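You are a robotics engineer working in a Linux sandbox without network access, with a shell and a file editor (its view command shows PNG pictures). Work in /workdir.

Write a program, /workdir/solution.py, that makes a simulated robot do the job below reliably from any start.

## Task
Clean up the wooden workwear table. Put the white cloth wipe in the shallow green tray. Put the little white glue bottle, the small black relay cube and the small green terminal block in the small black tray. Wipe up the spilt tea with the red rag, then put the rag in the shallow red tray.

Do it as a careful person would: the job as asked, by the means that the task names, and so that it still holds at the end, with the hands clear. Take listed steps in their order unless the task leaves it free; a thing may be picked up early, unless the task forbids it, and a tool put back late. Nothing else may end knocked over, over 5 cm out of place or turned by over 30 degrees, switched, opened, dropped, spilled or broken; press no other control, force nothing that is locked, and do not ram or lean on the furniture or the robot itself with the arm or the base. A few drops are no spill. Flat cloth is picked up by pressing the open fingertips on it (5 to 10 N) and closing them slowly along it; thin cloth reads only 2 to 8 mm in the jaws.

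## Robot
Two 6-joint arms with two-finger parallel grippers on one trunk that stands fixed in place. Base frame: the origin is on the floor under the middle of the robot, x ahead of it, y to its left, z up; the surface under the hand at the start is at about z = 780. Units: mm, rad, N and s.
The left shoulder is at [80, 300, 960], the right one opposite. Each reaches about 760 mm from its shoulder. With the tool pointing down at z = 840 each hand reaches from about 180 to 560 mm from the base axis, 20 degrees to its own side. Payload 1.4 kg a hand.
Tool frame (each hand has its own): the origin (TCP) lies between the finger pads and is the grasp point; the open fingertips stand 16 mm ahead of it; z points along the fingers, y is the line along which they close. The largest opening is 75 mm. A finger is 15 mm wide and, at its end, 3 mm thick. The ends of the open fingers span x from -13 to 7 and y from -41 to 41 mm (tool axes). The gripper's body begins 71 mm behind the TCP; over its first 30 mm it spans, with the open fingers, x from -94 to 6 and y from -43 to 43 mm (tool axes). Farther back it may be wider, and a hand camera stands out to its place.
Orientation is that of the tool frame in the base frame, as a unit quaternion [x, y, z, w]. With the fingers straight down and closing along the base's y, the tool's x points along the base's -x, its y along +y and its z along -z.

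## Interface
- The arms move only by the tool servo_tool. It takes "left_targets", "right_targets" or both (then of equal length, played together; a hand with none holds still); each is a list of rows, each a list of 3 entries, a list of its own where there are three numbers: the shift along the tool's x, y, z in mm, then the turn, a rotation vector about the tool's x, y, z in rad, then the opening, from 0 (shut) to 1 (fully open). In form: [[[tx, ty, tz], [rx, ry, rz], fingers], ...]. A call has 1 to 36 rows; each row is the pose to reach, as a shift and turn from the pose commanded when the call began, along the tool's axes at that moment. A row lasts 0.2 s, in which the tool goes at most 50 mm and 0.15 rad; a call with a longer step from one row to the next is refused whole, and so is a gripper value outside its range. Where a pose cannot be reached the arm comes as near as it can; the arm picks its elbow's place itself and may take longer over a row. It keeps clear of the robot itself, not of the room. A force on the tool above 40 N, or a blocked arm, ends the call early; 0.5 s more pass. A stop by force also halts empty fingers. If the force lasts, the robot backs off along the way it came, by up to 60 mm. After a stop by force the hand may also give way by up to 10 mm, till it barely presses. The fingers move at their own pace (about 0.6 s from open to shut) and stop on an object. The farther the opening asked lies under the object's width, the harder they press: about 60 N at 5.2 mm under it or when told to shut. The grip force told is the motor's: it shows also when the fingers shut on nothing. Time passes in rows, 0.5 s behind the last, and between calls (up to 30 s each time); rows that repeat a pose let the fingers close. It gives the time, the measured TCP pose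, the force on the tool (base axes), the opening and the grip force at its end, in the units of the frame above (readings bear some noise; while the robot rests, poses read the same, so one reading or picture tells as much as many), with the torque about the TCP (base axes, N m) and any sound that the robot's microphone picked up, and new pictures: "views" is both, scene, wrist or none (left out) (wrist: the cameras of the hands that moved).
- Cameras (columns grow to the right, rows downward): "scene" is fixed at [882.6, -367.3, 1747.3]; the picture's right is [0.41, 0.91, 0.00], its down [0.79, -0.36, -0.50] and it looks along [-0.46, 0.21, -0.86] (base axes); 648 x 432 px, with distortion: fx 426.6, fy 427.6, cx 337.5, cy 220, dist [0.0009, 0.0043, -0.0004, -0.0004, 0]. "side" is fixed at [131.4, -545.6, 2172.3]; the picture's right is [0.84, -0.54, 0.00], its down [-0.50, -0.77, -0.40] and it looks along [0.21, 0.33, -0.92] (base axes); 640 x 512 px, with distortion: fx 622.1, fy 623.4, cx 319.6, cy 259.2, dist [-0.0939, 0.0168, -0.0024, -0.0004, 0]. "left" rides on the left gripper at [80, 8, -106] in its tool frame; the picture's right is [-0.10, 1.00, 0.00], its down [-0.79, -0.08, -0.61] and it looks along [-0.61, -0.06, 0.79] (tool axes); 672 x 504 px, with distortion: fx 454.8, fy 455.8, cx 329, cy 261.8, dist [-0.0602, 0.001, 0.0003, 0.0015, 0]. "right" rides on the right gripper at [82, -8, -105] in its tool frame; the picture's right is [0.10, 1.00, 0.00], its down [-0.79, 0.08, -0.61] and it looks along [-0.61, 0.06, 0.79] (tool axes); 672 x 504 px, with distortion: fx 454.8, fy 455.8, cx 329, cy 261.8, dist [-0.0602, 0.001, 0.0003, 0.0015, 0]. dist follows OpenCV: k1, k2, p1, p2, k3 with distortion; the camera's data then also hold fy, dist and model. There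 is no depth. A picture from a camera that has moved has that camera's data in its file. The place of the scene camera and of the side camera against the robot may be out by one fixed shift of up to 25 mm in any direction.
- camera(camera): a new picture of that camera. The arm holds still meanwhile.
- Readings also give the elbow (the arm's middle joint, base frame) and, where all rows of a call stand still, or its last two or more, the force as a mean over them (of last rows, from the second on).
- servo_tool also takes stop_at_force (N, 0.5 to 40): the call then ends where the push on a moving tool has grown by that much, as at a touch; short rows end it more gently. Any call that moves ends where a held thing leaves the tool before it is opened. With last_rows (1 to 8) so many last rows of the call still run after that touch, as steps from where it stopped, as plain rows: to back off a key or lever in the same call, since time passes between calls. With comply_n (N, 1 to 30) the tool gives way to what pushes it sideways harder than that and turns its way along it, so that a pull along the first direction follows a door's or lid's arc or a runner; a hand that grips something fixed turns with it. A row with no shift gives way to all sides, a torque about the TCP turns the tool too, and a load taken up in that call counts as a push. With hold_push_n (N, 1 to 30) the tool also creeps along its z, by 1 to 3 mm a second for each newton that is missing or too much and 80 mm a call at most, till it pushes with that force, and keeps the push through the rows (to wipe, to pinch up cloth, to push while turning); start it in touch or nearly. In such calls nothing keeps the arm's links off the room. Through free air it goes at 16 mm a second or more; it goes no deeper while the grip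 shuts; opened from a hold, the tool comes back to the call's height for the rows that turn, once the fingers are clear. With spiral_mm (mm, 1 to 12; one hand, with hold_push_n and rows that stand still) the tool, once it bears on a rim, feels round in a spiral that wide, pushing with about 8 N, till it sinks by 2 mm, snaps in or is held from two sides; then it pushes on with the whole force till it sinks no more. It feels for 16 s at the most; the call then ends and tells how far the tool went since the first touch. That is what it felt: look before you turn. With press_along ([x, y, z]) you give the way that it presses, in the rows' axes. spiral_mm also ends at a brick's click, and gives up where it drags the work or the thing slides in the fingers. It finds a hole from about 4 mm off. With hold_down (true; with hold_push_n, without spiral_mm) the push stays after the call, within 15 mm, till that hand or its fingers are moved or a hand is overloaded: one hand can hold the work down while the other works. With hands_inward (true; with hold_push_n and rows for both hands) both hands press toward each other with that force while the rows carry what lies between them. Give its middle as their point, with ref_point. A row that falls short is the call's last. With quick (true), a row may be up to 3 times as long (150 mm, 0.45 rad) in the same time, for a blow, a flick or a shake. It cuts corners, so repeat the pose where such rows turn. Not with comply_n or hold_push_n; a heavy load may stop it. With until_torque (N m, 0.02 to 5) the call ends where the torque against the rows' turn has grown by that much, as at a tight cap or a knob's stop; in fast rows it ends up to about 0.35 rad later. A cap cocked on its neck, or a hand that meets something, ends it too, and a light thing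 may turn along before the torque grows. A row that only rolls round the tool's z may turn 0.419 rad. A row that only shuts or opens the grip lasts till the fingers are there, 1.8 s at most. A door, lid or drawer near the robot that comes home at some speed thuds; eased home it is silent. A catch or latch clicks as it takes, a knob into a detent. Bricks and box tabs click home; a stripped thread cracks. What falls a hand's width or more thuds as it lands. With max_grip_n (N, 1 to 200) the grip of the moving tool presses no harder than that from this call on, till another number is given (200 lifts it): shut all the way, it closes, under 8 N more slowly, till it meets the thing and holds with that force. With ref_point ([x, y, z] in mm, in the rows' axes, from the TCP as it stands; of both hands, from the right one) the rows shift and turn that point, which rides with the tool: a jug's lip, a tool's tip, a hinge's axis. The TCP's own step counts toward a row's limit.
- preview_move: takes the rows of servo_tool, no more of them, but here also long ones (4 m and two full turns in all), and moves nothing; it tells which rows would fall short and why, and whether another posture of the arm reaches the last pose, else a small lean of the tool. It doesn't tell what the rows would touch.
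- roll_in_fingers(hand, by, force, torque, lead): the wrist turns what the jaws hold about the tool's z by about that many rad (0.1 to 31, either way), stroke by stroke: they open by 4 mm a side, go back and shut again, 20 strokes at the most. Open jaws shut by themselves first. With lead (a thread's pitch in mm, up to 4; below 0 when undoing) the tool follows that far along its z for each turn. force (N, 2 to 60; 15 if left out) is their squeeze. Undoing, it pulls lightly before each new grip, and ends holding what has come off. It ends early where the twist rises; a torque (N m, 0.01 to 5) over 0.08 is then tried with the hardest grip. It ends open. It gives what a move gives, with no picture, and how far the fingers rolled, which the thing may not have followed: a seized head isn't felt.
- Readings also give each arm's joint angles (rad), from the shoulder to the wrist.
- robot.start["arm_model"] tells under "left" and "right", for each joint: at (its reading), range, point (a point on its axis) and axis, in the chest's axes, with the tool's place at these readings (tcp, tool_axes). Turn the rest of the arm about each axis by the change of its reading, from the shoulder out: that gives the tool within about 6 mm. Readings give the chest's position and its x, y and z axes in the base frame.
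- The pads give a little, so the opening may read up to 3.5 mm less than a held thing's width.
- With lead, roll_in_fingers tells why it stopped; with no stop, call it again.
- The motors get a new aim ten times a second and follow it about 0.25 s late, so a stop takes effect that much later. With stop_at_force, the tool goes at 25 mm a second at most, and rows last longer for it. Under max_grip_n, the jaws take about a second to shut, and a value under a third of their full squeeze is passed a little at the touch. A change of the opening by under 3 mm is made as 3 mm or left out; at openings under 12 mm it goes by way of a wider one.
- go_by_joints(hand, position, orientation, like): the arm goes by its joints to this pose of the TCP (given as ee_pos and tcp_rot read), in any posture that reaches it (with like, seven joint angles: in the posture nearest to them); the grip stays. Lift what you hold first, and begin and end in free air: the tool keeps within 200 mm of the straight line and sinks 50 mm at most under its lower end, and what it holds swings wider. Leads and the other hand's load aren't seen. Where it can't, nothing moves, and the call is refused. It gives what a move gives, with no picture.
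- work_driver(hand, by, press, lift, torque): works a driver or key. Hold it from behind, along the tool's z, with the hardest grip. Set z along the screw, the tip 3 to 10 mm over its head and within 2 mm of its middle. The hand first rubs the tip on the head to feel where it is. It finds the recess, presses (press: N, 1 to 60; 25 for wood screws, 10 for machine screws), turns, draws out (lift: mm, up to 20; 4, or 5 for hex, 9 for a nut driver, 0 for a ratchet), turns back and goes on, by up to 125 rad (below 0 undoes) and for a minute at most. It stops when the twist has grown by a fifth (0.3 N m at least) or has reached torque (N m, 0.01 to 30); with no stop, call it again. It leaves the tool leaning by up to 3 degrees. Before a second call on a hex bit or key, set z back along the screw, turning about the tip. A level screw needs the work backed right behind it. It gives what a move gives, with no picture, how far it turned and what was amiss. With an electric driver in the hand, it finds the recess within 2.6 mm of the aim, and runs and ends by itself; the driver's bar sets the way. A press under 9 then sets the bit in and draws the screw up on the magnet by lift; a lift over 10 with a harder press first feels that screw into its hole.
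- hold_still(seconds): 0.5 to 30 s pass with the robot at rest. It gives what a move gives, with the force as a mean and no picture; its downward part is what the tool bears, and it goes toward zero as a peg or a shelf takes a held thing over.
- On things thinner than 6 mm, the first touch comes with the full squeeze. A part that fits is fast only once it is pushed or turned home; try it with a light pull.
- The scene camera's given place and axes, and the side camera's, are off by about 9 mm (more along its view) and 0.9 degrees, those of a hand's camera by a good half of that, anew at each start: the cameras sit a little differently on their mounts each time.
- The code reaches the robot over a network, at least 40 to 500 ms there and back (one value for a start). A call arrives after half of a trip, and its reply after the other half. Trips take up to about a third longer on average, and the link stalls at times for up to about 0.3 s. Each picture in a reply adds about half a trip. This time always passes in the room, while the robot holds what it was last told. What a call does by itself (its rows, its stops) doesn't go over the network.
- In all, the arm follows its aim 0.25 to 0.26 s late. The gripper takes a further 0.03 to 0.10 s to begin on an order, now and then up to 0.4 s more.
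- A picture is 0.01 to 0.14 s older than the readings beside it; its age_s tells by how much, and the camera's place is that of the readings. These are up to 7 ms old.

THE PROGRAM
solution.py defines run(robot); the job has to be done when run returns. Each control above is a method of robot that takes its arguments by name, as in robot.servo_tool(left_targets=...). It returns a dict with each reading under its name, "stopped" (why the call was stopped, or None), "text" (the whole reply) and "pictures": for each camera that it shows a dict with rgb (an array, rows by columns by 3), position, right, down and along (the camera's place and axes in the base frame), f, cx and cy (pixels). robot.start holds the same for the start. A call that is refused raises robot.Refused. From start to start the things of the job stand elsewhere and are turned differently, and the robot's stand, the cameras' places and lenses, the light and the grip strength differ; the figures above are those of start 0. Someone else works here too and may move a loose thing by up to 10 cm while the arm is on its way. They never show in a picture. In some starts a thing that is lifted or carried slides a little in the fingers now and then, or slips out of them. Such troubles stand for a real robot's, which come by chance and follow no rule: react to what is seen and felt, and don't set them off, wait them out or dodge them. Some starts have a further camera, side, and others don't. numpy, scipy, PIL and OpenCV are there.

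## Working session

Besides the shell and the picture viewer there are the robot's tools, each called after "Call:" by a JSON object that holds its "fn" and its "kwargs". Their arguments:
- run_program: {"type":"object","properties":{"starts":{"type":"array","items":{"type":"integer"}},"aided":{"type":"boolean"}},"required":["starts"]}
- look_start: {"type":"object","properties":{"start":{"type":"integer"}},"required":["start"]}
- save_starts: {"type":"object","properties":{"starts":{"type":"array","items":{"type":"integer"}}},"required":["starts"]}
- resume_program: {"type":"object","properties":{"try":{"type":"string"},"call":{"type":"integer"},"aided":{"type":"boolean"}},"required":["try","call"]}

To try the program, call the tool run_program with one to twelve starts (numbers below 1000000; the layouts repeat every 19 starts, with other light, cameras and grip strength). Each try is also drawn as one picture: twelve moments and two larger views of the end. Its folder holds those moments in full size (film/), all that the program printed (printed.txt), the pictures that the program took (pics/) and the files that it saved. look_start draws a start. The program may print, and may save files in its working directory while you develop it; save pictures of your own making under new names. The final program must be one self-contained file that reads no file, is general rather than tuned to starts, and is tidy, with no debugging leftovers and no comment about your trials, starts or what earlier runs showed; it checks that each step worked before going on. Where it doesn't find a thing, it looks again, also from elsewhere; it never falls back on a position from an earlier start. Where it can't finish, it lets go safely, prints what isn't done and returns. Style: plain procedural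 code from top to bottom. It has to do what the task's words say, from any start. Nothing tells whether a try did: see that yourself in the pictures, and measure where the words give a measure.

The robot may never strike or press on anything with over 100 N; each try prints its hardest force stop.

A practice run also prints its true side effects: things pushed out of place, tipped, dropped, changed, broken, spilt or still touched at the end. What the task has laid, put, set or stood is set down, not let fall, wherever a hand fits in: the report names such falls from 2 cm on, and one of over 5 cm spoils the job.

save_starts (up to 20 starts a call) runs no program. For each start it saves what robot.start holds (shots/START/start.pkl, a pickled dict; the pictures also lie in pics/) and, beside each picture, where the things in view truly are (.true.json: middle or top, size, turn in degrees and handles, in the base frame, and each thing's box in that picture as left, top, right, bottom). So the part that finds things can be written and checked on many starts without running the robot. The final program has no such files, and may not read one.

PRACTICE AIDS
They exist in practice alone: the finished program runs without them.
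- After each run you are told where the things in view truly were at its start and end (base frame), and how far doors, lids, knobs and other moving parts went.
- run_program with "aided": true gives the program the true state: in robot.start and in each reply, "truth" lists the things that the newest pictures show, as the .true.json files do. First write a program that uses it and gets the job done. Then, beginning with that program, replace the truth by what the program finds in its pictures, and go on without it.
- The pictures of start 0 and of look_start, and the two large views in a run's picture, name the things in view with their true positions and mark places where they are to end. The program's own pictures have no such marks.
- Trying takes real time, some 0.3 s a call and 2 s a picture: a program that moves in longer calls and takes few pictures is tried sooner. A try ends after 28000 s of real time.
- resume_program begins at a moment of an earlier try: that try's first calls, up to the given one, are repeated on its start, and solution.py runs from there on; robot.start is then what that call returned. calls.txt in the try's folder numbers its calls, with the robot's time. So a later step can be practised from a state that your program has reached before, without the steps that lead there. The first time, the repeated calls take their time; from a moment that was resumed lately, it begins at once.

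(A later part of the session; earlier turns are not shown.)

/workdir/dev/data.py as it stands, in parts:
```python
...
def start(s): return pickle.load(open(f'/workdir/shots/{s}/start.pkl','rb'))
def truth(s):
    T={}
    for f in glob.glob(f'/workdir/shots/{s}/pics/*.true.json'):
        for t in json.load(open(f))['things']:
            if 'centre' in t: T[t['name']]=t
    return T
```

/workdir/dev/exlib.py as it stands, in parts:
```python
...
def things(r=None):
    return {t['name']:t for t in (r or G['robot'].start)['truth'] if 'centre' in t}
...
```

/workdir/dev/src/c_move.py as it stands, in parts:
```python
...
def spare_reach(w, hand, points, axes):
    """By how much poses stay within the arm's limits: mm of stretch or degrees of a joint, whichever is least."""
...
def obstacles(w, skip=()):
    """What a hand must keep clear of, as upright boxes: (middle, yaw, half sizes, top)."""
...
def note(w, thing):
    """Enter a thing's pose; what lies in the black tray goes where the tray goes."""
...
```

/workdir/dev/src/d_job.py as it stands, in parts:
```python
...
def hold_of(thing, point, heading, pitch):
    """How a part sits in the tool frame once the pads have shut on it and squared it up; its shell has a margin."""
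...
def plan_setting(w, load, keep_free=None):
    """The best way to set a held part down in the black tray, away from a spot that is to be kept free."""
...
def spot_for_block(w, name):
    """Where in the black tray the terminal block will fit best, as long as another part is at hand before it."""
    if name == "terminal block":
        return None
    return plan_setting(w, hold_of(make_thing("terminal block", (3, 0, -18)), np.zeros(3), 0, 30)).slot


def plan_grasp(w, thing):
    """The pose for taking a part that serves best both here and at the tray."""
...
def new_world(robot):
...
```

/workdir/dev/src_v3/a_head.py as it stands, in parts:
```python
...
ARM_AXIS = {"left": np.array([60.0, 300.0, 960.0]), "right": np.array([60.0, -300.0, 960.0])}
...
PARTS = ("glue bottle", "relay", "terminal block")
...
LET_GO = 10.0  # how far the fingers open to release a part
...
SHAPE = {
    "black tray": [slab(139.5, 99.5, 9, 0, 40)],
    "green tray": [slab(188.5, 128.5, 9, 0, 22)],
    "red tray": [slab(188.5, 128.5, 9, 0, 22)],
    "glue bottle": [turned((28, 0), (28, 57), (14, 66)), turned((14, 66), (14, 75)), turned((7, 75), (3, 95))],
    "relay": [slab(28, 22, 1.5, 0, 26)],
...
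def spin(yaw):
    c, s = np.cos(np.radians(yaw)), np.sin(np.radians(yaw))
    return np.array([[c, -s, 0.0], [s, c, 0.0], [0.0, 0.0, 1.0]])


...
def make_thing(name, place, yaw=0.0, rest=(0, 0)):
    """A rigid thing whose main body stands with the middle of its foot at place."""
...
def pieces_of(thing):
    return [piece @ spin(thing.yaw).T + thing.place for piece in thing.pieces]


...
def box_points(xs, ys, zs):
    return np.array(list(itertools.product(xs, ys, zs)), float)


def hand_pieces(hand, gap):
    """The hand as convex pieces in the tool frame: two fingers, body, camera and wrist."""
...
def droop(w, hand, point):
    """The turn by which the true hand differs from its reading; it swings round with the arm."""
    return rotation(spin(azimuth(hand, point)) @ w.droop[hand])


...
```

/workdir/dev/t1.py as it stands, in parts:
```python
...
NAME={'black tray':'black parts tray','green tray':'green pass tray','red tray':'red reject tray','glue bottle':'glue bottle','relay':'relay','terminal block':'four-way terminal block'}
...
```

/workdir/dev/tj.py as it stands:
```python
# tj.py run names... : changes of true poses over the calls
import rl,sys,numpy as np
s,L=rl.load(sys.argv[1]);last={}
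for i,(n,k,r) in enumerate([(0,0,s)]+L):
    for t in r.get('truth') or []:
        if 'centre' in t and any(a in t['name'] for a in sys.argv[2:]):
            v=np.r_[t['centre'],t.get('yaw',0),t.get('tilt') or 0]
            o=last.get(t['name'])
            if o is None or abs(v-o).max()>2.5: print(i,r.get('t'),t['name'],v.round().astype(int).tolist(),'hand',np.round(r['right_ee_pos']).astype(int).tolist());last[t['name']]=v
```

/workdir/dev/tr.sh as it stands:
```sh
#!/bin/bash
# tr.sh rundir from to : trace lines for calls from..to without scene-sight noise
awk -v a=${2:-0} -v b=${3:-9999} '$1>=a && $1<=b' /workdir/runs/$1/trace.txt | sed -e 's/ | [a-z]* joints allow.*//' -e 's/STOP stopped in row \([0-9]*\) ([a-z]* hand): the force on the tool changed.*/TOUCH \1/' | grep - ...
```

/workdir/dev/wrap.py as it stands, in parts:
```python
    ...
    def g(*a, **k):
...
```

```bash
cd /workdir/dev; grep -n "put_part" /workdir/runs/010_start4/trace.txt | cut -c1-80; ./tr.sh 010_start4 58 128 190 | grep -v "sight_rigid <view scene> \(green\|red\)" | head -150
```

```text
135: 32   72.6 put_part  glue bottle 0 
235: 60  113.5 put_part  relay 0 
341: 91  163.2 put_part  terminal block 0 
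424:117  201.8 put_part  terminal block 1 
469:131  224.2 put_part  terminal block 2 
 58 111.4 . r n3 d[-14.6 1.4 -10.3] o36 => [ 708.4 -231.5 918.3] R[-9.9 51.2 1.1] F[-2.2 -0.4 -3.4] g37.1/0.0 
 58 111.4 -> ([ 711.1 -231.1 831.6], R[-8.7 51.2 0.6])
 58 111.4 note <glue bottle [ 713.7 -231.2 784. ] yaw -8 (0, 0)> 
 58 111.4 in_black_tray glue bottle 
 58 111.4 look_at right [ 669.2 -226.5 795. ] 300 
 58 111.4 travel right [ 564.8 -239.1 931.7] R[ 6.9 20. 0. ] 
 59 113.5 . r n7 d[ 68.1 -29.9 -125.6] o75 => [ 563.9 -238.5 944. ] R[ 5.3 22. 0.1] F[5.4 0.5 0.3] g75.0/0.1 
 60 113.5 sight_rigid <view right> black tray -> <seen <black tray [ 669.4 -227.7 780. ] yaw -25 (0, 0)> score 0.60>
 60 113.5 note <black tray [ 669.4 -227.7 780. ] yaw -25 (0, 0)> 
 60 113.5 sight_again <view right> <glue bottle [ 713.9 -232.6 784. ] yaw -8 (0, 0)> -> (<seen <glue bottle [ 709.7 -234.9 784. ] yaw -10 (0, 0)> score 0.89>, 0.9)
 60 113.5 note <glue bottle [ 709.7 -234.9 784. ] yaw -10 (0, 0)> 
 60 113.5 put_part relay 0 
 60 113.5 survey (black tray, green tray, red tray, relay, terminal block) 
 61 113.5 sight_rigid <view scene> black tray -> <seen <black tray [ 670.3 -226. 780. ] yaw -26 (0, 0)> score 1.02>
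 62 113.5 sight_rigid <view side> black tray -> <seen <black tray [ 671.6 -229.7 780. ] yaw -25 (0, 0)> score 0.67>
 62 113.5 sight_rigid <view side> green tray -> <seen <green tray [ 443. -113.5 780. ] yaw 179 (0, 0)> score 0.42>
 62 113.5 sight_rigid <view side> red tray -> <seen <red tray [415.6 45.6 780. ] yaw 7 (0, 0)> score 0.46>
 62 113.5 sight_rigid <view side> terminal block -> <seen <terminal block [ 609.3 -423. 780. ] yaw 133 (0, 0)> score 1.07>
 62 113.5 locate right relay 
 62 113.5 look_at right [ 543.2 -408.5 780. ] 290 
 62 113.5 travel right [ 471.1 -392.3 924.8] R[-12.7 10. -0. ] 
 63 117.6 . r n7 d[ 101.6 -144.4 -33.7] o75 => [ 473.6 -392.4 939.8] R[-13.3 11.6 0.4] F[ 9.2 -1.2 1.7] g75.0/0.1 
 64 117.6 sight_rigid <view right> black tray -> <seen <black tray [ 666.9 -241.9 780. ] yaw -25 (0, 0)> score 0.48>
 64 117.6 sight_rigid <view right> relay -> <seen <relay [ 546.7 -433.8 780. ] yaw 75 (0, 0)> score 0.95>
 64 117.6 note <relay [ 546.7 -433.8 780. ] yaw 75 (0, 0)> 
 64 117.6 -> <relay [ 546.7 -433.8 780. ] yaw 75 (0, 0)>
 64 117.6 take_part <relay [ 546.7 -433.8 780. ] yaw 75 (0, 0)> 
 64 117.6 plan_grasp <relay [ 546.7 -433.8 780. ] yaw 75 (0, 0)> -> <point=[ 544.3 -438.5 803.5] heading=62.7 pitch=30.0 width=22.0>
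 64 117.6 travel right [ 530.6 -465.1 855.5] R[62.7 30. 0. ] 
 65 124.4 . r n15 d[-56.1 -58.3 85. ] o75 => [ 531.8 -464.7 876.8] R[62.5 30.3 -2.4] F[ 7.3 -3.6 1.1] g75.0/0.1 
 65 124.4 settle right [ 530.6 -465.1 855.5] R[62.7 30. 0. ] 8 
 65 124.4 -> 4.9
 65 124.4 check_place <relay [ 546.7 -433.8 780. ] yaw 75 (0, 0)> <point=[ 544.3 -438.5 803.5] heading=62.7 pitch=30.0 width=22.0> 
 66 124.4 sight_again <view right> <relay [ 546.7 -433.8 780. ] yaw 75 (0, 0)> -> (<seen <relay [ 537.6 -432.8 780. ] yaw 72 (0, 0)> score 0.93>, 0.6)
 66 124.4 note <relay [ 537.6 -432.8 780. ] yaw 72 (0, 0)> 
 66 124.4 -> <relay [ 537.6 -432.8 780. ] yaw 72 (0, 0)>
 66 124.4 settle right [ 530.1 -447.2 822.5] R[62.7 30. 0. ] 5 step=10
 67 126.7 . r n6 d[ 8.7 11.4 43.7] o75 => [ 526.6 -448.9 826.6] R[61.8 30.3 -0.6] F[ 4.3 -1.8 2.3] g75.0/0.1 
 68 127.7 . r n1 d[-6.6 -2.4 -5. ] o75 => [ 526.9 -446.1 827.3] R[61.8 30.4 -0.3] F[-2. -0.2 -2.1] g75.0/0.1 
 68 127.7 -> 4.9
 68 127.7 check_place <relay [ 537.6 -432.8 780. ] yaw 72 (0, 0)> <point=[ 535.1 -437.5 803.5] heading=62.7 pitch=30.0 width=22.0> 
 69 127.7 sight_again <view right> <relay [ 537.6 -432.8 780. ] yaw 72 (0, 0)> -> (None, 0.9)
 69 127.7 -> <relay [ 537.6 -432.8 780. ] yaw 72 (0, 0)>
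 69 127.7 settle right [ 535.1 -437.5 803.5] R[62.7 30. 0. ] 3 step=6
 70 129.8 . r n5 d[-3.8 -3.1 16.2] o75 => [ 539.7 -440. 826.9] R[63.1 30.7 -2.7] F[ 2.6 -1.9 1.1] g75.0/0.1 
 71 131.3 . r n4 d[5.8 5.7 9.9] o75 => [ 537.7 -437. 818.9] R[63.1 30.6 -2.4] F[ 1.3 -1.7 1.2] g75.0/0.2 
 72 132.3 . r n1 d[3.2 2.2 2.3] o75 => [ 535.4 -436.7 815.7] R[62.4 30.6 -1.7] F[ 0.6 -0.8 1.3] g75.0/0.1 
 72 132.3 -> 0.8
 73 136.7 . r n5 d[0 0 0] o28 => [ 533.7 -435.7 813.6] R[61.6 30.5 -0.9] F[-3.3 1.8 0.7] g27.0/0.0 
 74 138.3 . r n2 d[0 0 0] o0 => [ 533.8 -435.6 813.6] R[61.7 30.5 -1. ] F[-3.1 1.8 -0.8] g21.2/27.5 max_grip_n=30
 74 138.3 rise right 848.5 step=12
 75 139.9 . r n4 d[-23.7 -0.7 -40.2] o0 => [ 531.1 -434.1 846.1] R[60.5 30.3 1.3] F[-2.9 1. -3. ] g21.2/27.6 
 75 139.9 set_part 
 75 139.9 survey (black tray) 
 76 139.9 sight_rigid <view scene> black tray -> <seen <black tray [ 670.3 -225.5 780. ] yaw -26 (0, 0)> score 1.02>
 76 139.9 travel right [ 633.1 -217.3 869.8] R[-23.2 30. -0. ] 
 77 145.1 . r n17 d[-224.2 15.8 90.2] o0 => [ 633. -218. 892.2] R[-24.7 32.9 1.8] F[4.4 1.2 1. ] g21.2/27.6 
 77 145.1 settle right [ 633.1 -217.3 859.8] R[-23.2 30. -0. ] 4 
 78 146.0 . r n1 d[11.4 0.1 17.2] o0 => [ 634.5 -218.5 876.5] R[-25.4 31.8 1.4] F[-0.6 -0.7 -1. ] g21.2/27.2 
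 78 146.0 -> 3.1
 78 146.0 survey (black tray) doubt=30
 79 146.0 sight_rigid <view scene> black tray -> <seen <black tray [ 670.5 -227.1 780. ] yaw -26 (0, 0)> score 0.69>
 79 146.0 check_place <black tray [ 669.4 -227.7 780. ] yaw -25 (0, 0)> <point=[ 633.1 -217.3 803.8]> 
 80 146.0 sight_again <view right> <black tray [ 669.4 -227.7 780. ] yaw -25 (0, 0)> -> (<seen <black tray [ 671.4 -228.3 780. ] yaw -25 (0, 0)> score 0.46>, 1.0)
 80 146.0 note <black tray [ 671.4 -228.3 780. ] yaw -25 (0, 0)> 
 80 146.0 -> <black tray [ 671.4 -228.3 780. ] yaw -25 (0, 0)>
 80 146.0 settle right [ 635. -218.1 850.8] R[-23.2 30. -0. ] 2.5 step=8
 81 148.1 . r n2 d[ 7.7 0.3 13. ] o0 => [ 634.9 -218.7 865.8] R[-25.1 31.3 0.9] F[4.7 2.3 2.3] g21.2/27.7 
 81 148.1 -> 2.3
 81 148.1 touch_down right [ 635. -218.1 803.8] R[-23.2 30. -0. ] 
 82 150.0 . r n6 d[21.6 0.1 35.3] o0 => [ 635.4 -216.8 822.1] R[-24.7 30.6 0.7] F[-2.8 -0.9 0.3] g21.2/27.7 
 83 151.1 . r n2 d[ 3.6 -0.1 6. ] o0 => [ 637.1 -216.7 818.7] R[-24.8 31. 0.9] F[-0.3 0.4 1.3] g21.2/27.4 
 84 152.2 . r n2 d[ 3.6 -0.1 6. ] o0 => [ 640.1 -216.1 818.5] R[-25.2 31.8 1.5] F[6.6 1.7 5.9] g21.2/28.0 
 85 153.4 . r n2 d[ 3.7 -0.2 5.9] o0 => [ 645.3 -215.5 818.3] R[-25.7 33. 2.4] F[2.2 0.9 5.8] g21.2/28.1 
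 85 153.4 -> (3.9, 14.9)
 85 153.4 TRUTH before let_go glue bottle [710.0, -234.0, 831.0] yaw -45.0 tilt 0 z [784.0, 879.0]
 85 153.4 TRUTH before let_go black parts tray [666.0, -231.0, 800.0] yaw -25.0 tilt 0 z [780.0, 820.0]
 85 153.4 TRUTH before let_go relay [653.0, -222.0, 798.0] yaw 157.0 tilt 2 z [784.0, 811.0]
 85 153.4 TRUTH before let_go four-way terminal block [606.0, -427.0, 789.0] yaw -46.0 tilt 0 z [780.0, 798.0]
 85 153.4 let_go right 14.9 
 86 154.3 . r n1 d[ -8.1 0.5 -12.5] o0 => [ 636.4 -216.4 818.7] R[-24.9 31.1 1.1] F[-12.2 -3.9 -0.4] g21.2/26.7 
 87 156.8 . r n5 d[0 0 0] o31 => [ 636.7 -216.5 815.2] R[-24.8 30.9 0.8] F[ 2.6 -0.5 1.2] g31.3/0.0 
 87 156.8 rise right 883.1 step=10
 88 159.7 . r n10 d[-40.4 0.9 -67.3] o31 => [ 634.5 -217.1 878.5] R[-25.2 31.9 1.5] F[ 8.3 1.4 -0.9] g31.3/0.0 
 89 160.9 . r n2 d[ -9.5 1.8 -11.9] o31 => [ 636.2 -215.7 892.5] R[-25.6 33.2 2.8] F[-1.9 -1.5 -1.5] g31.3/0.0 
 89 160.9 -> ([ 636.4 -216.4 808.1], R[-23.3 30.1 0.1])
 89 160.9 note <relay [ 640.4 -218.1 784. ] yaw -23 (0, 0)> 
 89 160.9 in_black_tray relay 
 89 160.9 look_at right [ 671.4 -228.3 795. ] 300 
 89 160.9 travel right [ 567.1 -240.5 931.7] R[ 6.7 20. 0. ] 
 90 163.2 . r n7 d[ 15.9 -48.9 -72.3] o75 => [ 569.4 -239.2 943.7] R[ 5.4 22.2 0.1] F[-5.2 0.6 -3.4] g75.0/0.1 
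 91 163.2 sight_rigid <view right> black tray -> <seen <black tray [ 669.7 -226. 780. ] yaw -26 (0, 0)> score 0.67>
 91 163.2 note <black tray [ 669.7 -226. 780. ] yaw -26 (0, 0)> 
 91 163.2 put_part terminal block 0 
 91 163.2 survey (black tray, green tray, red tray, terminal block) 
 92 163.2 sight_rigid <view scene> black tray -> <seen <black tray [ 670.5 -226.3 780. ] yaw -26 (0, 0)> score 1.00>
 93 163.2 sight_rigid <view side> green tray -> <seen <green tray [ 442.9 -113.3 780. ] yaw 179 (0, 0)> score 0.45>
 93 163.2 sight_rigid <view side> terminal block -> <seen <terminal block [ 609.2 -423.4 780. ] yaw 133 (0, 0)> score 1.07>
 93 163.2 locate right terminal block 
 93 163.2 look_at right [ 608.5 -422.6 780. ] 290 
 93 163.2 travel right [ 524.3 -403.8 917.8] R[-12.6 15. -0. ] 
 94 166.9 . r n7 d[ 61.5 -159.6 -8.9] o75 => [ 523.8 -404. 930.2] R[-13.4 16.2 0.3] F[ 5.8 -1. 1. ] g75.0/0.0 
 95 166.9 sight_rigid <view right> terminal block -> <seen <terminal block [ 609.6 -429.2 780. ] yaw 133 (0, 0)> score 0.77>
 95 166.9 note <terminal block [ 609.6 -429.2 780. ] yaw 133 (0, 0)> 
 95 166.9 -> <terminal block [ 609.6 -429.2 780. ] yaw 133 (0, 0)>
 95 166.9 take_part <terminal block [ 609.6 -429.2 780. ] yaw 133 (0, 0)> 
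 95 166.9 plan_grasp <terminal block [ 609.6 -429.2 780. ] yaw 133 (0, 0)> -> <point=[ 605.5 -424.8 798. ] heading=313.4 pitch=40.0 width=22.0>
 95 166.9 travel right [ 579. -396.7 844. ] R[-46.6 40. 0. ] 
 96 172.0 . r n9 d[-28.9 19.4 87.3] o75 => [ 578.9 -399.3 865.4] R[-49.3 41.4 2.5] F[-6.2 -0.6 0.9] g75.0/0.0 
 96 172.0 settle right [ 579. -396.7 844. ] R[-46.6 40. 0. ] 8 
 96 172.0 -> 6.0
 96 172.0 check_place <terminal block [ 609.6 -429.2 780. ] yaw 133 (0, 0)> <point=[ 605.5 -424.8 798. ] heading=313.4 pitch=40.0 width=22.0> 
 97 172.0 sight_again <view right> <terminal block [ 609.6 -429.2 780. ] yaw 133 (0, 0)> -> (<seen <terminal block [ 610.7 -427. 780. ] yaw 134 (0, 0)> score 1.11>, 0.8)
 97 172.0 note <terminal block [ 610.7 -427. 780. ] yaw 134 (0, 0)> 
 97 172.0 -> <terminal block [ 610.7 -427. 780. ] yaw 134 (0, 0)>
 97 172.0 settle right [ 596.9 -412.4 814.8] R[-46.6 40. 0. ] 5 step=10
 98 174.5 . r n6 d[11.6 3.1 46. ] o75 => [ 595.1 -408.6 821.3] R[-48.4 40.9 1.1] F[-6.3 0.4 1.6] g75.0/0.0 
 98 174.5 -> 4.3
 98 174.5 check_place <terminal block [ 610.7 -427. 780. ] yaw 134 (0, 0)> <point=[ 606.6 -422.6 798. ] heading=313.4 pitch=40.0 width=22.0> 
 99 174.5 sight_again <view right> <terminal block [ 610.7 -427. 780. ] yaw 134 (0, 0)> -> (<seen <terminal block [ 609.8 -431.1 780. ] yaw 134 (0, 0)> score 1.13>, 0.8)
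 99 174.5 note <terminal block [ 609.8 -431.1 780. ] yaw 134 (0, 0)> 
 99 174.5 -> <terminal block [ 609.8 -431.1 780. ] yaw 134 (0, 0)>
 99 174.5 settle right [ 605.6 -426.7 798. ] R[-46.6 40. 0. ] 3 step=6
100 177.1 . r n7 d[-3.6 -4.7 27.2] o75 => [ 605.2 -428.8 804.4] R[-48.5 41. 0.7] F[-10. 1.8 1.4] g75.0/0.2 
100 177.1 -> 2.2
101 179.9 . r n5 d[0 0 0] o28 => [ 608.3 -429.2 804.7] R[-48.4 41.4 0.8] F[-2.9 0.9 1.4] g28.2/0.2 
102 181.6 . r n2 d[0 0 0] o0 => [ 608.3 -429.2 804.6] R[-48.4 41.4 0.8] F[-2.2 1.2 0.4] g21.2/28.2 max_grip_n=30
102 181.6 rise right 843.0 step=12
103 183.2 . r n4 d[-28.7 0.4 -32.6] o0 => [ 605. -428.5 830.5] R[-47.5 40.1 -0.6] F[ 0.3 0.4 -2. ] g21.2/27.6 
104 184.3 . r n2 d[-13.4 1.8 -11.6] o0 => [ 607.9 -428.9 849.5] R[-48.3 41.2 0.8] F[-1.6 0.3 -2.4] g21.2/28.2 
104 184.3 set_part 
104 184.3 survey (black tray) 
105 184.3 sight_rigid <view scene> black tray -> <seen <black tray [ 670.3 -225.6 780. ] yaw -26 (0, 0)> score 1.02>
105 184.3 travel right [ 652.4 -219.2 867.7] R[ 6.9 40. 0. ] 
106 188.8 . r n14 d[ 80.3 174.1 -98.7] o0 => [ 655. -223.3 896.1] R[ 5.2 43.2 -0.1] F[ 4.6 -0.3 2.1] g21.2/27.9 
106 188.8 settle right [ 652.4 -219.2 857.7] R[ 6.9 40. 0. ] 4 
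107 189.9 . r n2 d[24.5 4.3 22.8] o0 => [ 651. -219.8 860.1] R[ 5.8 41.3 0.3] F[-7.5 -0.8 0.8] g21.2/27.7 
107 189.9 -> 2.0
107 189.9 survey (black tray) doubt=30
108 189.9 sight_rigid <view scene> black tray -> <seen <black tray [ 670.8 -227.8 780. ] yaw -26 (0, 0)> score 0.66>
108 189.9 check_place <black tray [ 669.7 -226. 780. ] yaw -26 (0, 0)> <point=[ 652.4 -219.2 801.7]> 
109 189.9 sight_again <view right> <black tray [ 669.7 -226. 780. ] yaw -26 (0, 0)> -> (<seen <black tray [ 674. -222.8 780. ] yaw -23 (0, 0)> score 0.43>, 0.8)
109 189.9 note <black tray [ 674. -222.8 780. ] yaw -23 (0, 0)> 
109 189.9 -> <black tray [ 674. -222.8 780. ] yaw -23 (0, 0)>
109 189.9 settle right [ 656.5 -216.7 848.7] R[ 6.9 40. 0. ] 2.5 step=8
110 191.9 . r n2 d[ 1.7 2.5 10.7] o0 => [ 654.4 -217.7 844.1] R[ 5.9 40.5 0.1] F[-8.6 -2.4 -0.3] g21.2/28.4 
111 192.8 . r n1 d[-6.1 0.8 -3.8] o0 => [ 656.9 -217.1 849.1] R[ 6. 41. 0.1] F[-0.5 -0.3 0.5] g21.2/27.9 
111 192.8 -> 1.1
111 192.8 touch_down right [ 656.5 -216.7 801.7] R[ 6.9 40. 0. ] 
112 194.6 . r n5 d[23.3 0.4 26.3] o0 => [ 670.6 -212.5 836.4] R[ 5.5 45. 0.7] F[ 3.8 -0.6 3.1] g21.2/28.3 
```

```bash
cd /workdir/dev; ./tr.sh 010_start4 112 150 190 | grep -v "sight_rigid <view \(scene\|side\)> \(green\|red\)" | grep -v "settle\|survey\|-> [0-9]" | head -70; python3 tj.py 010_start4 relay | tail -12;  python3 rl.py 010_start4 3 0.8 91 109 
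```

```text
112 194.6 . r n5 d[23.3 0.4 26.3] o0 => [ 670.6 -212.5 836.4] R[ 5.5 45. 0.7] F[ 3.8 -0.6 3.1] g21.2/28.3 
113 195.7 . r n2 d[ 4.9 -0.1 5. ] o0 => [ 672.8 -212.4 836.4] R[ 5.7 45.8 0.7] F[ 2.6 -0.4 4.8] g21.2/28.0 
114 196.8 . r n2 d[ 5. -0.1 4.9] o0 => [ 677.5 -211.6 836.8] R[ 5.5 47.3 0.8] F[3.6 0.4 6.6] g21.2/28.1 
115 197.9 . r n2 d[ 5.1 -0.1 4.8] o0 => [ 680.4 -211.1 836.6] R[ 5.5 48.3 0.9] F[2.3 0.1 7.7] g21.2/28.0 
115 197.9 -> (32.6, 43.6)
115 197.9 !! it meets something above the tray's floor
115 197.9 !! it meets something above the tray's floor
115 197.9 recover right 
115 197.9 rise right 909.3 step=15
116 200.1 . r n7 d[-56. 0.8 -49.9] o0 => [ 664.7 -213.7 864.3] R[ 5.7 41.5 0.5] F[-5. -1.4 -1.7] g21.2/27.6 
117 201.8 . r n5 d[-43.3 1.3 -24.9] o0 => [ 678.8 -211.3 899.8] R[ 5.5 46.6 0.9] F[11. 1.9 -0.9] g21.2/28.5 
117 201.8 put_part terminal block 1 
117 201.8 find right black tray 
117 201.8 park right 
117 201.8 travel right [ 256.6 -437.7 1005. ] R[-35. -0. 0.] 
118 206.6 . r n20 d[ 225.3 -178.8 -397.9] o0 => [ 258.2 -437. 1007.2] R[-36. 2.7 1.2] F[ 3. -2.6 0.5] g21.2/28.1 
119 206.6 sight_rigid <view scene> black tray -> <seen <black tray [ 670.6 -226.2 780. ] yaw -26 (0, 0)> score 1.00>
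119 206.6 note <black tray [ 670.6 -226.2 780. ] yaw -26 (0, 0)> 
119 206.6 -> <black tray [ 670.6 -226.2 780. ] yaw -26 (0, 0)>
119 206.6 set_part 
120 206.6 sight_rigid <view scene> black tray -> <seen <black tray [ 670.6 -226.1 780. ] yaw -26 (0, 0)> score 1.00>
120 206.6 travel right [ 646.5 -210.3 867.7] R[36.9 40. 0. ] 
121 212.4 . r n18 d[-173.9 408.4 154.6] o0 => [ 641.7 -213.6 874.3] R[35.2 41.3 -0.3] F[2.9 0.5 0.3] g21.2/27.8 
122 213.4 . r n1 d[ 5.1 -0. 14.6] o0 => [ 645. -209.1 858.3] R[35.8 40.8 -0.2] F[-4.7 -1.2 -0.1] g21.2/28.1 
123 213.4 sight_rigid <view scene> black tray -> <seen <black tray [ 670.8 -227.5 780. ] yaw -26 (0, 0)> score 0.73>
123 213.4 check_place <black tray [ 670.6 -226.2 780. ] yaw -26 (0, 0)> <point=[ 646.5 -210.3 801.7]> 
124 213.4 sight_again <view right> <black tray [ 670.6 -226.2 780. ] yaw -26 (0, 0)> -> (<seen <black tray [ 670.5 -224. 780. ] yaw -27 (0, 0)> score 0.39>, 0.8)
124 213.4 note <black tray [ 670.5 -224. 780. ] yaw -27 (0, 0)> 
124 213.4 -> <black tray [ 670.5 -224. 780. ] yaw -27 (0, 0)>
125 215.4 . r n2 d[5. 0.2 9.3] o0 => [ 648.5 -208. 849.6] R[36.1 41. -0.3] F[-9.1 -1. 0.2] g21.2/28.0 
125 215.4 touch_down right [ 646.7 -207.7 801.7] R[36.9 40. 0. ] 
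126 217.1 . r n5 d[26.3 1.5 28.3] o0 => [ 661.9 -202.9 835.6] R[38.6 44.8 -3.4] F[5.3 0.1 5.9] g21.2/28.0 
127 218.2 . r n2 d[4.9 0.3 5. ] o0 => [ 664.6 -202.8 835.6] R[39. 45.5 -4. ] F[ 0.4 -1. 6.7] g21.2/27.5 
128 219.4 . r n2 d[5. 0.3 4.9] o0 => [ 669.6 -202.1 835.7] R[40. 47. -5.4] F[ 3.5 -0.3 8.1] g21.2/27.7 
129 220.5 . r n2 d[5.1 0.4 4.8] o0 => [ 670.3 -202.2 835.4] R[40.1 47.1 -5.4] F[-2.3 -0.4 8.7] g21.2/27.7 
129 220.5 -> (34.4, 45.4)
129 220.5 !! it meets something above the tray's floor
129 220.5 !! it meets something above the tray's floor
129 220.5 recover right 
129 220.5 rise right 911.1 step=15
130 222.6 . r n7 d[-54.9 -4.8 -50.8] o0 => [ 655.7 -202.9 864.1] R[37. 42.2 -0.9] F[-8.7 -1.2 -1.7] g21.2/27.9 
131 224.2 . r n4 d[-40.1 -8.6 -26. ] o0 => [ 670.4 -201.9 895.7] R[39.5 45.6 -4.5] F[13.2 -0.1 -0.8] g21.2/27.7 
131 224.2 put_part terminal block 2 
131 224.2 find right black tray 
131 224.2 park right 
131 224.2 travel right [ 256.6 -437.7 1005. ] R[-35. -0. 0.] 
132 228.7 . r n19 d[ 250.4 48.9 -416.6] o0 => [ 258.9 -438.2 1004.5] R[-35.5 2.3 1. ] F[ 3.1 -1.5 1.9] g21.2/27.2 
133 228.7 sight_rigid <view scene> black tray -> <seen <black tray [ 684.9 -223.9 780. ] yaw -25 (0, 0)> score 0.99>
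133 228.7 note <black tray [ 684.9 -223.9 780. ] yaw -25 (0, 0)> 
133 228.7 -> <black tray [ 684.9 -223.9 780. ] yaw -25 (0, 0)>
133 228.7 set_part 
134 228.7 sight_rigid <view scene> black tray -> <seen <black tray [ 684.9 -223.2 780. ] yaw -25 (0, 0)> score 0.99>
134 228.7 travel right [ 679.8 -242.8 867.7] R[ 6.9 40. -0. ] 
135 234.8 . r n20 d[-223. 401.1 153.7] o0 => [ 676.8 -247.2 875.6] R[ 4.5 41.5 1. ] F[7.1 0.3 1.8] g21.2/28.2 
136 235.8 . r n1 d[ 9.8 3.9 16.2] o0 => [ 680.6 -243.4 860.2] R[ 5.9 41.9 -0.1] F[2.6 0.8 1.9] g21.2/27.5 
137 235.8 sight_rigid <view scene> black tray -> <seen <black tray [ 685.1 -224.7 780. ] yaw -25 (0, 0)> score 0.68>
137 235.8 check_place <black tray [ 684.9 -223.9 780. ] yaw -25 (0, 0)> <point=[ 679.8 -242.8 801.7]> 
138 235.8 sight_again <view right> <black tray [ 684.9 -223.9 780. ] yaw -25 (0, 0)> -> (<seen <black tray [ 688.7 -223.1 780. ] yaw -24 (0, 0)> score 0.40>, 0.9)
138 235.8 note <black tray [ 688.7 -223.1 780. ] yaw -24 (0, 0)> 
138 235.8 -> <black tray [ 688.7 -223.1 780. ] yaw -24 (0, 0)>
139 237.8 . r n2 d[ 7.4 1. 13.4] o0 => [ 683.5 -241.5 840. ] R[ 6. 41. 0.1] F[-11.3 -2.3 0. ] g21.2/27.7 
140 238.7 . r n1 d[-3.7 -0.6 -3.7] o0 => [ 684.9 -241.6 845.5] R[ 6. 41.2 0.1] F[-8.6 -1. -0.7] g21.2/27.9 
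140 238.7 touch_down right [ 683.9 -242.1 801.7] R[ 6.9 40. -0. ] 
141 240.4 . r n5 d[25.3 -0.4 27.4] o0 => [ 686.2 -242.5 815.9] R[ 5.8 41.6 0.1] F[6.6 0.6 1.5] g21.2/28.1 
142 241.5 . r n2 d[ 4.6 -0. 5.2] o0 => [ 686.7 -241.2 810.5] R[ 5.9 41.9 0.2] F[-0.9 -0.9 1.3] g21.2/27.7 
143 242.7 . r n2 d[ 4.7 -0. 5.2] o0 => [ 690.3 -241.3 809.8] R[ 5.9 43. 0.2] F[2.7 0.7 3.2] g21.2/27.7 
144 243.8 . r n2 d[ 4.8 -0. 5.1] o0 => [ 693.1 -240.8 809.6] R[ 6. 43.9 0. ] F[2.5 0.6 4.7] g21.2/28.2 
145 244.9 . r n2 d[ 4.9 -0. 5. ] o0 => [ 696. -240.7 809.6] R[ 5.9 44.6 0. ] F[-0.6 -0.9 7.2] g21.2/28.1 
145 244.9 -> (11.3, 29.3)
145 244.9 TRUTH before let_go glue bottle [735.0, -231.0, 831.0] yaw -47.0 tilt 0 z [784.0, 879.0]
85 153.4 relay [653, -222, 798, 157, 2] hand [645, -216, 818]
86 154.3 relay [644, -223, 797, 157, 2] hand [636, -216, 819]
112 194.6 relay [651, -222, 797, 157, 2] hand [671, -212, 836]
113 195.7 relay [654, -222, 797, 157, 2] hand [673, -212, 836]
114 196.8 relay [659, -221, 797, 157, 2] hand [678, -212, 837]
115 197.9 relay [663, -220, 797, 157, 2] hand [680, -211, 837]
116 200.1 relay [651, -222, 797, 165, 0] hand [665, -214, 864]
126 217.1 relay [660, -219, 797, 163, 0] hand [662, -203, 836]
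127 218.2 relay [663, -219, 797, 163, 0] hand [665, -203, 836]
128 219.4 relay [668, -218, 797, 163, 0] hand [670, -202, 836]
130 222.6 relay [657, -218, 797, 165, 0] hand [656, -203, 864]
148 251.2 relay [653, -218, 797, 165, 0] hand [684, -242, 869]
```

View /workdir/dev/m.png

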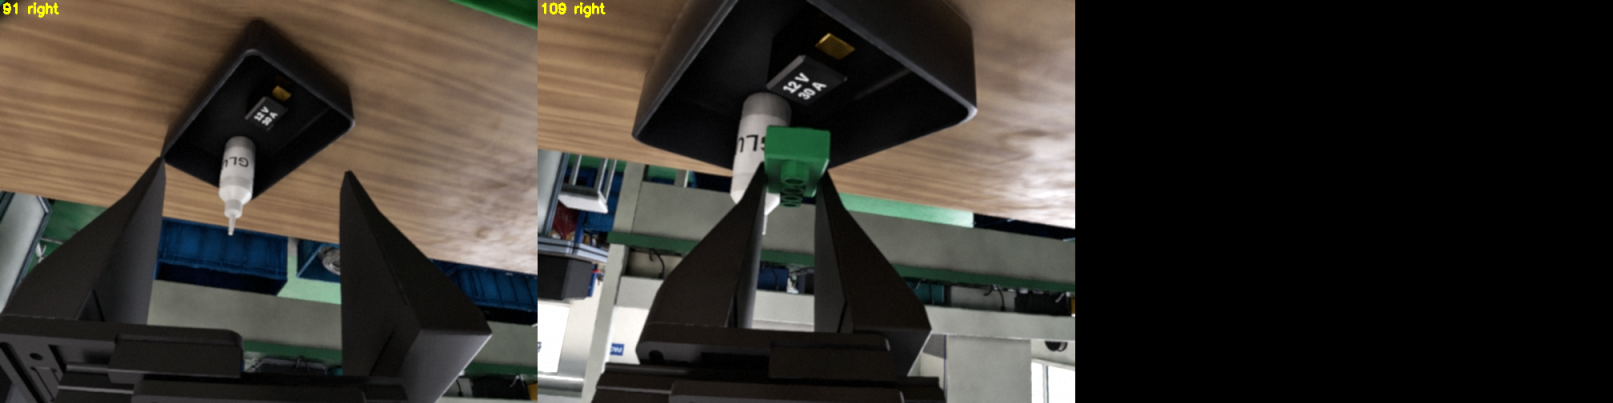

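```bash
cd /workdir/dev; for f in t12 t13 t14 t15 t16 t20 t22; do echo "== $f"; head -3 $f.py | cut -c1-160; done; cat data.py | head -30
```

```text
== t12
from t1 import *
src=open('/workdir/dev/src/d_job.py').read()
VAR=sys.argv[1]
== t13
# sight_again under wrong beliefs
import rl,sys,numpy as np,cv2,collections
cv2.setNumThreads(1)
== t14
import rl,sys,numpy as np,cv2
cv2.setNumThreads(1)
np.set_printoptions(precision=2,suppress=True,linewidth=200)
== t15
# area that looks like the rag in an empty / filled tray (fixed cameras)
from t1 import *
import rl
== t16
import rl,sys,numpy as np,cv2
g=rl.prog();globals().update({k:v for k,v in g.items() if not k.startswith('__')})
g['park']=lambda *a:None
== t20
# relay in the tray: print centroid vs truth (relative to tray)
import rl,sys,numpy as np,cv2
from mont import mont
== t22
# local contrast of warmth for tea remnants
import rl,sys,numpy as np,cv2
from mont import mont
import pickle,json,os,glob
def start(s): return pickle.load(open(f'/workdir/shots/{s}/start.pkl','rb'))
def truth(s):
    T={}
    for f in glob.glob(f'/workdir/shots/{s}/pics/*.true.json'):
        for t in json.load(open(f))['things']:
            if 'centre' in t: T[t['name']]=t
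    return T
```

```bash
cd /workdir/dev; cat t12.py; cat t1.py
```

```text
from t1 import *
src=open('/workdir/dev/src/d_job.py').read()
VAR=sys.argv[1]
def poses(w,load,enough):
    tray = w.things["black tray"]
    upright = upright_bottle(load)
    roll, pitch, side = combinations(range(-75, 76, 15), range(0, 56, 5), (0,) if upright else (-15, 0, 15))
    axes = attitude(azimuth("right", tray.place) + roll, pitch, side)
    tilt = np.degrees(np.arccos(np.clip((axes @ load.up)[:, 2], -1, 1)))
    axes, tilt, pitch = (a[tilt < (3 if upright else 19)] for a in (axes, tilt, pitch))
    shell = np.vstack(hand_pieces("right", load.width)[:2] + [load.points])
    offsets = np.c_[-(axes @ load.foot)[:, :2], TRAY_FLOOR - (axes[:, 2] @ shell.T).min(axis=1)]
    slots = box_points(np.linspace(-44, 44, 17), np.linspace(-24, 24, 9), (0,)) @ spin(tray.yaw).T
    points = (tray.place + slots[:, None] + offsets).reshape(-1, 3)
    axes = np.tile(axes, (len(slots), 1, 1))
    score = merit(w, "right", points, axes, load.width + LET_GO, enough, [load.name], load)
    score += np.minimum(spare_reach(w, "right", points + 55 * UP, axes) + 12, 0)
    score -= np.tile(0.12 * tilt + 0.04 * pitch, len(slots))
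    return score,points,axes,np.repeat(slots,len(offsets),axis=0)
def placed(L,p,a): return make_thing(L.name,(*(p+a@L.foot)[:2],784),np.degrees(np.arctan2(-a[0,1],a[1,1]))+L.quarter,L.rest)
old=plan_setting
_h=hold_of
def hold_of(*a):
    L=_h(*a);L.real=L.points;rel=L.points-L.foot;flat=rel-np.outer(rel@L.up,L.up);n=np.linalg.norm(flat,axis=1,keepdims=True)
    L.points=L.points+float(sys.argv[3])*flat/np.maximum(n,1);return L
def nominal(w):
    b=make_thing('terminal block',(0,0,TABLE));return hold_of(b,np.array([-3,0,TABLE+18]),0,30)
def final(w,load):
    if VAR=='old' or load.name==PARTS[-1]: return old(w,load)
    E=float(sys.argv[2]);score,points,axes,slots=poses(w,load,E);tray=w.things['black tray']
    ahead=(slots@spin(azimuth('right',tray.place)))[:,0]
    if VAR=='res':
        s2,_,_,sl=poses(w,nominal(w),14);res=sl[s2.argmax()]
        score=score+0.15*np.linalg.norm(slots-res,axis=1)+0.15*ahead*upright_bottle(load)
        b=score.argmax();return score[b],points[b],axes[b]
    loc=slots@spin(tray.yaw);reg=np.digitize(loc[:,0],[-20,0,20])*2+(loc[:,1]>0);opts=[]
    out=score+0.15*np.linalg.norm(slots,axis=1)
    for r in set(reg):
        b=np.argmax(np.where(reg==r,out,-1e9))
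        if score[b]<score.max()-8: continue
        w2=altered(w,things={**w.things,load.name:placed(load,points[b],axes[b])})
        opts.append((poses(w2,nominal(w),14)[0].max()+score[b]+0.1*ahead[b]*upright_bottle(load),b))
    b=max(opts)[1];return score[b],points[b],axes[b]
def why(s,w,L,p,a,g):
    P=hand_pieces('right',L.width+LET_GO)+[L.real];names=['f','f','body','cam','wrist','load'];res=[]
    for nm,pc in zip(names,P):
        q=pc@a.T+p
        for middle,yaw,half,top in obstacles(w,[L.name]):
            l=np.c_[abs((q[:,:2]-middle)@spin(yaw)[:2,:2])-half,q[:,2]-top];d=np.linalg.norm(np.maximum(l,0),axis=1)+np.minimum(l.max(1),0)
            res.append((round(d.min()),nm,int(pc[d.argmin(),2]),int(top-780)))
    tr=w.things['black tray'];e=Rotation.from_matrix(spin(-azimuth('right',p))@a*(-1,1,-1)).as_euler('ZYX',degrees=True)*(1,-1,1)
    return [min(r[0] for r in res if r[1]=='load'),min(r[0] for r in res if r[1]!='load')]
    if min(res)[0]<6: print(s,L.name[:5],'r%.0f'%np.linalg.norm((tr.place-ARM_AXIS['right'])[:2]),'trayyaw %.0f'%wrap(tr.yaw-azimuth('right',tr.place),180),'gp',g.pitch,e.round(),'slot',((p+a@L.foot-tr.place)@spin(azimuth('right',tr.place)))[:2].round(),'spare %.0f'%spare_reach(w,'right',p,a),sorted(res)[:3])
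def one(s):
    d=start(s);T=truth(s);w=new_world(SimpleNamespace(start=d));o=[];t0=time.time()
    for n in SHAPE: t=T[NAME[n]];w.things[n]=make_thing(n,(*t['centre'][:2],780),t['yaw'])
    for n in PARTS:
        th=w.things[n];g=plan_grasp(w,th);L=hold_of(th,g.point,g.heading,g.pitch);sc,p,a=final(w,L)
        o+=why(s,w,L,p,a,g);note(w,placed(L,p,a))
    return o+[time.time()-t0]
import multiprocessing as mp
R=np.array(mp.Pool(2).map(one,range(19)));print(VAR,sys.argv[2:]);print(R.T.round().astype(int),R.mean(0))
import sys,time; sys.path.insert(0,'/workdir/dev')
import os; os.environ['OMP_NUM_THREADS']='1'
from data import *; from lm import mont,lab
exec(''.join(open('/workdir/dev/src/'+f).read() for f in ('a_head.py','b_see.py','c_move.py','d_job.py')))
np.set_printoptions(precision=1,suppress=True,linewidth=200)
NAME={'black tray':'black parts tray','green tray':'green pass tray','red tray':'red reject tray','glue bottle':'glue bottle','relay':'relay','terminal block':'four-way terminal block'}
def draw(img,view,pieces,col):
    m=silhouette(view,pieces);img[m&~morph(m,cv2.MORPH_ERODE,1)]=col
if __name__=='__main__':
  ims=[]
  for s in map(int,sys.argv[1:]):
    d=start(s);T=truth(s);w=new_world(SimpleNamespace(start=d))
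    for c in('scene','right','left'):
        t0=time.time();w.things={};v=make_view(w,c,d['pictures'][c]);img=v.rgb.copy();img[v.hidden&~morph(v.hidden,cv2.MORPH_ERODE,1)]=(0,128,255)
        for n in TRAYS+PARTS:
            f=sight(w,v,n)
            if f:
                t=T[NAME[n]];print(s,c,n,(f.thing.place-t['centre'])[:2],round(wrap(f.thing.yaw-t['yaw'],180),1),f.thing.rest,'fit %.2f shown %.2f wood %.2f solid %.2f'%(f.fit,f.shown,f.wood,f.solid),f.nudge[2:5])
                if f.fit>.6 and f.wood>.3:w.things[n]=f.thing
                draw(img,nudge_view(v,f.nudge),pieces_of(f.thing),(255,255,0))
        print('   t',round(time.time()-t0,1),w.mount.get(c));ims.append(lab(img,str(s)))
  mont(ims,3,'/workdir/dev/m.png')
```

```bash
cd /workdir/dev; cat > t27.py <<'E'
# plan all three placements on true layouts (+noise); true clearance of load and hand, spare reach
from t1 import *
if len(sys.argv)>1 and sys.argv[1]!='-': exec(open(sys.argv[1]).read())
def placed(L,p,a): return make_thing(L.name,(*(p+a@L.foot)[:2],784),np.degrees(np.arctan2(-a[0,1],a[1,1]))+L.quarter,L.rest)
def dense(L,p,a):
    th=placed(L,p,a)
    if L.name=='glue bottle': return np.vstack(pieces_of(th))
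    h=th.size/2;return box_points(np.linspace(-h[0],h[0],13),np.linspace(-h[1],h[1],7),(2,10))@spin(th.yaw).T+th.place
def dist(w,q,skip):
    r=1e9
    for middle,yaw,half,top in obstacles(w,[skip]):
        l=np.c_[abs((q[:,:2]-middle)@spin(yaw)[:2,:2])-half,q[:,2]-top];r=min(r,(np.linalg.norm(np.maximum(l,0),axis=1)+np.minimum(l.max(1),0)).min())
    return r
def one(k):
    s=k%19;rng=np.random.default_rng(k);d=start(s);T=truth(s);w=new_world(SimpleNamespace(start=d));o=[];t0=time.time()
    w.droop['right']=rng.normal(0,2,3)*(k>=19)
    for n in SHAPE: t=T[NAME[n]];w.things[n]=make_thing(n,(*(np.array(t['centre'][:2])+(k>=19)*rng.normal(3,4,2)),780),t['yaw'])
    for n in PARTS:
        th=w.things[n];g=plan_grasp(w,th);L=hold_of(th,g.point,g.heading,g.pitch);G=plan_setting(w,L,spot_for_block(w,n));p,a=G.point,G.axes
        o+=[dist(w,dense(L,p,a),n),dist(w,np.vstack(hand_pieces('right',L.width+LET_GO))@a.T+p,n),float(spare_reach(w,'right',p,a))]
        th=placed(L,p,a);th.place[:2]+=(k>=19)*rng.normal(0,2,2);note(w,th)
    tr=w.things['black tray']
    return o+[np.linalg.norm((tr.place-ARM_AXIS['right'])[:2]),time.time()-t0]
import multiprocessing as mp
R=np.array(mp.Pool(2).map(one,range(38)))
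for nm,r in zip('b.load b.hand b.reach r.load r.hand r.reach t.load t.hand t.reach radius time'.split(),R.T): print(f'{nm:8}',' '.join(f'{x:3.0f}' for x in r),'| mean %.1f min %.1f'%(r.mean(),r.min()))
E
time python3 t27.py
```

```text
b.load    14  14  19  13  13  13  14  19  13  14  14  13  13  13  14  13  14  14  13  14  14  19  13  13  13  14  19  13  14  14  13  13  13  14  20  14  19  13 | mean 14.4 min 13.2
b.hand     8   9   8   9   9  10   7   9  10   9   8   8  10   9   9   8   8   9   9   8   9   8   9   9  10   9  10  10   9   8   8   9   9   8   7   8   9   8 | mean 8.6 min 6.8
b.reach   16  18  10  16  25  15  11   4  13  17  15  11  10  12  14   7  14  13  14  23  20   9  24  15  16  12  13  19  17  12  12  11  12  24   3  11  14  24 | mean 14.3 min 3.3
r.load     7  13  11  12  12  11   8  14  12  11  10  16  13  11  18  10  14  13  14   9  12  11  12  12  11  18   1  12  11  10  16  19  12  19  14  11   3  12 | mean 12.1 min 1.5
r.hand     5   7   7   8  11   9   2   8   7   8   6   7  12  10   8  11   7   8   7   5   7   7   7   9   9  10  -1   7   7   6   7   9  14   7   8   7  -0   8 | mean 7.4 min -0.5
r.reach   23  17  19  25  21  16  19  32  17  19  23  19  16  14  12  16  41  15  17  28  35  15  12  12  17  13  41  32  19  24  22  15  14  28  15  11  17  27 | mean 20.5 min 11.2
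t.load    20 -10   1   8   1  12  15  -0   3  12  14   2   3   8   3   7   4   5   7  20   2  -1   9   6  13   2  14   7   6  12   8  -1   0   3  -2  13  15   9 | mean 6.5 min -10.2
t.hand    14   1   2   5   3   7   7   2   7   7   9   5   3   4   3   3   4   2   3  14   2  -0   7   3   9   2   5   7   2   9   5  -0   3   3  -1   9   7   4 | mean 4.7 min -0.7
t.reach   28  26  27  60  12  54  16  18  61  13  11  27  25  31  50  18  14  11  62  36  31  25  28  19  85  20  12  48  13  21  30  42  39  44  12  34  19  39 | mean 30.6 min 11.3
radius   582 605 660 564 610 563 665 572 556 598 605 612 632 589 584 653 589 657 546 582 610 670 567 604 566 659 584 555 599 608 614 633 595 586 659 597 661 553 | mean 603.8 min 545.7
time       8   7   2  11   6  11   2  10  12   7   6   6   4   8   8   3   8   2  13   7   7   2   8   6  10   2   6  12   7   6   6   4   8   8   2   8   2  11 | mean 6.6 min 1.9
real	2m8.097s
user	4m7.648s
sys	0m2.987s
```

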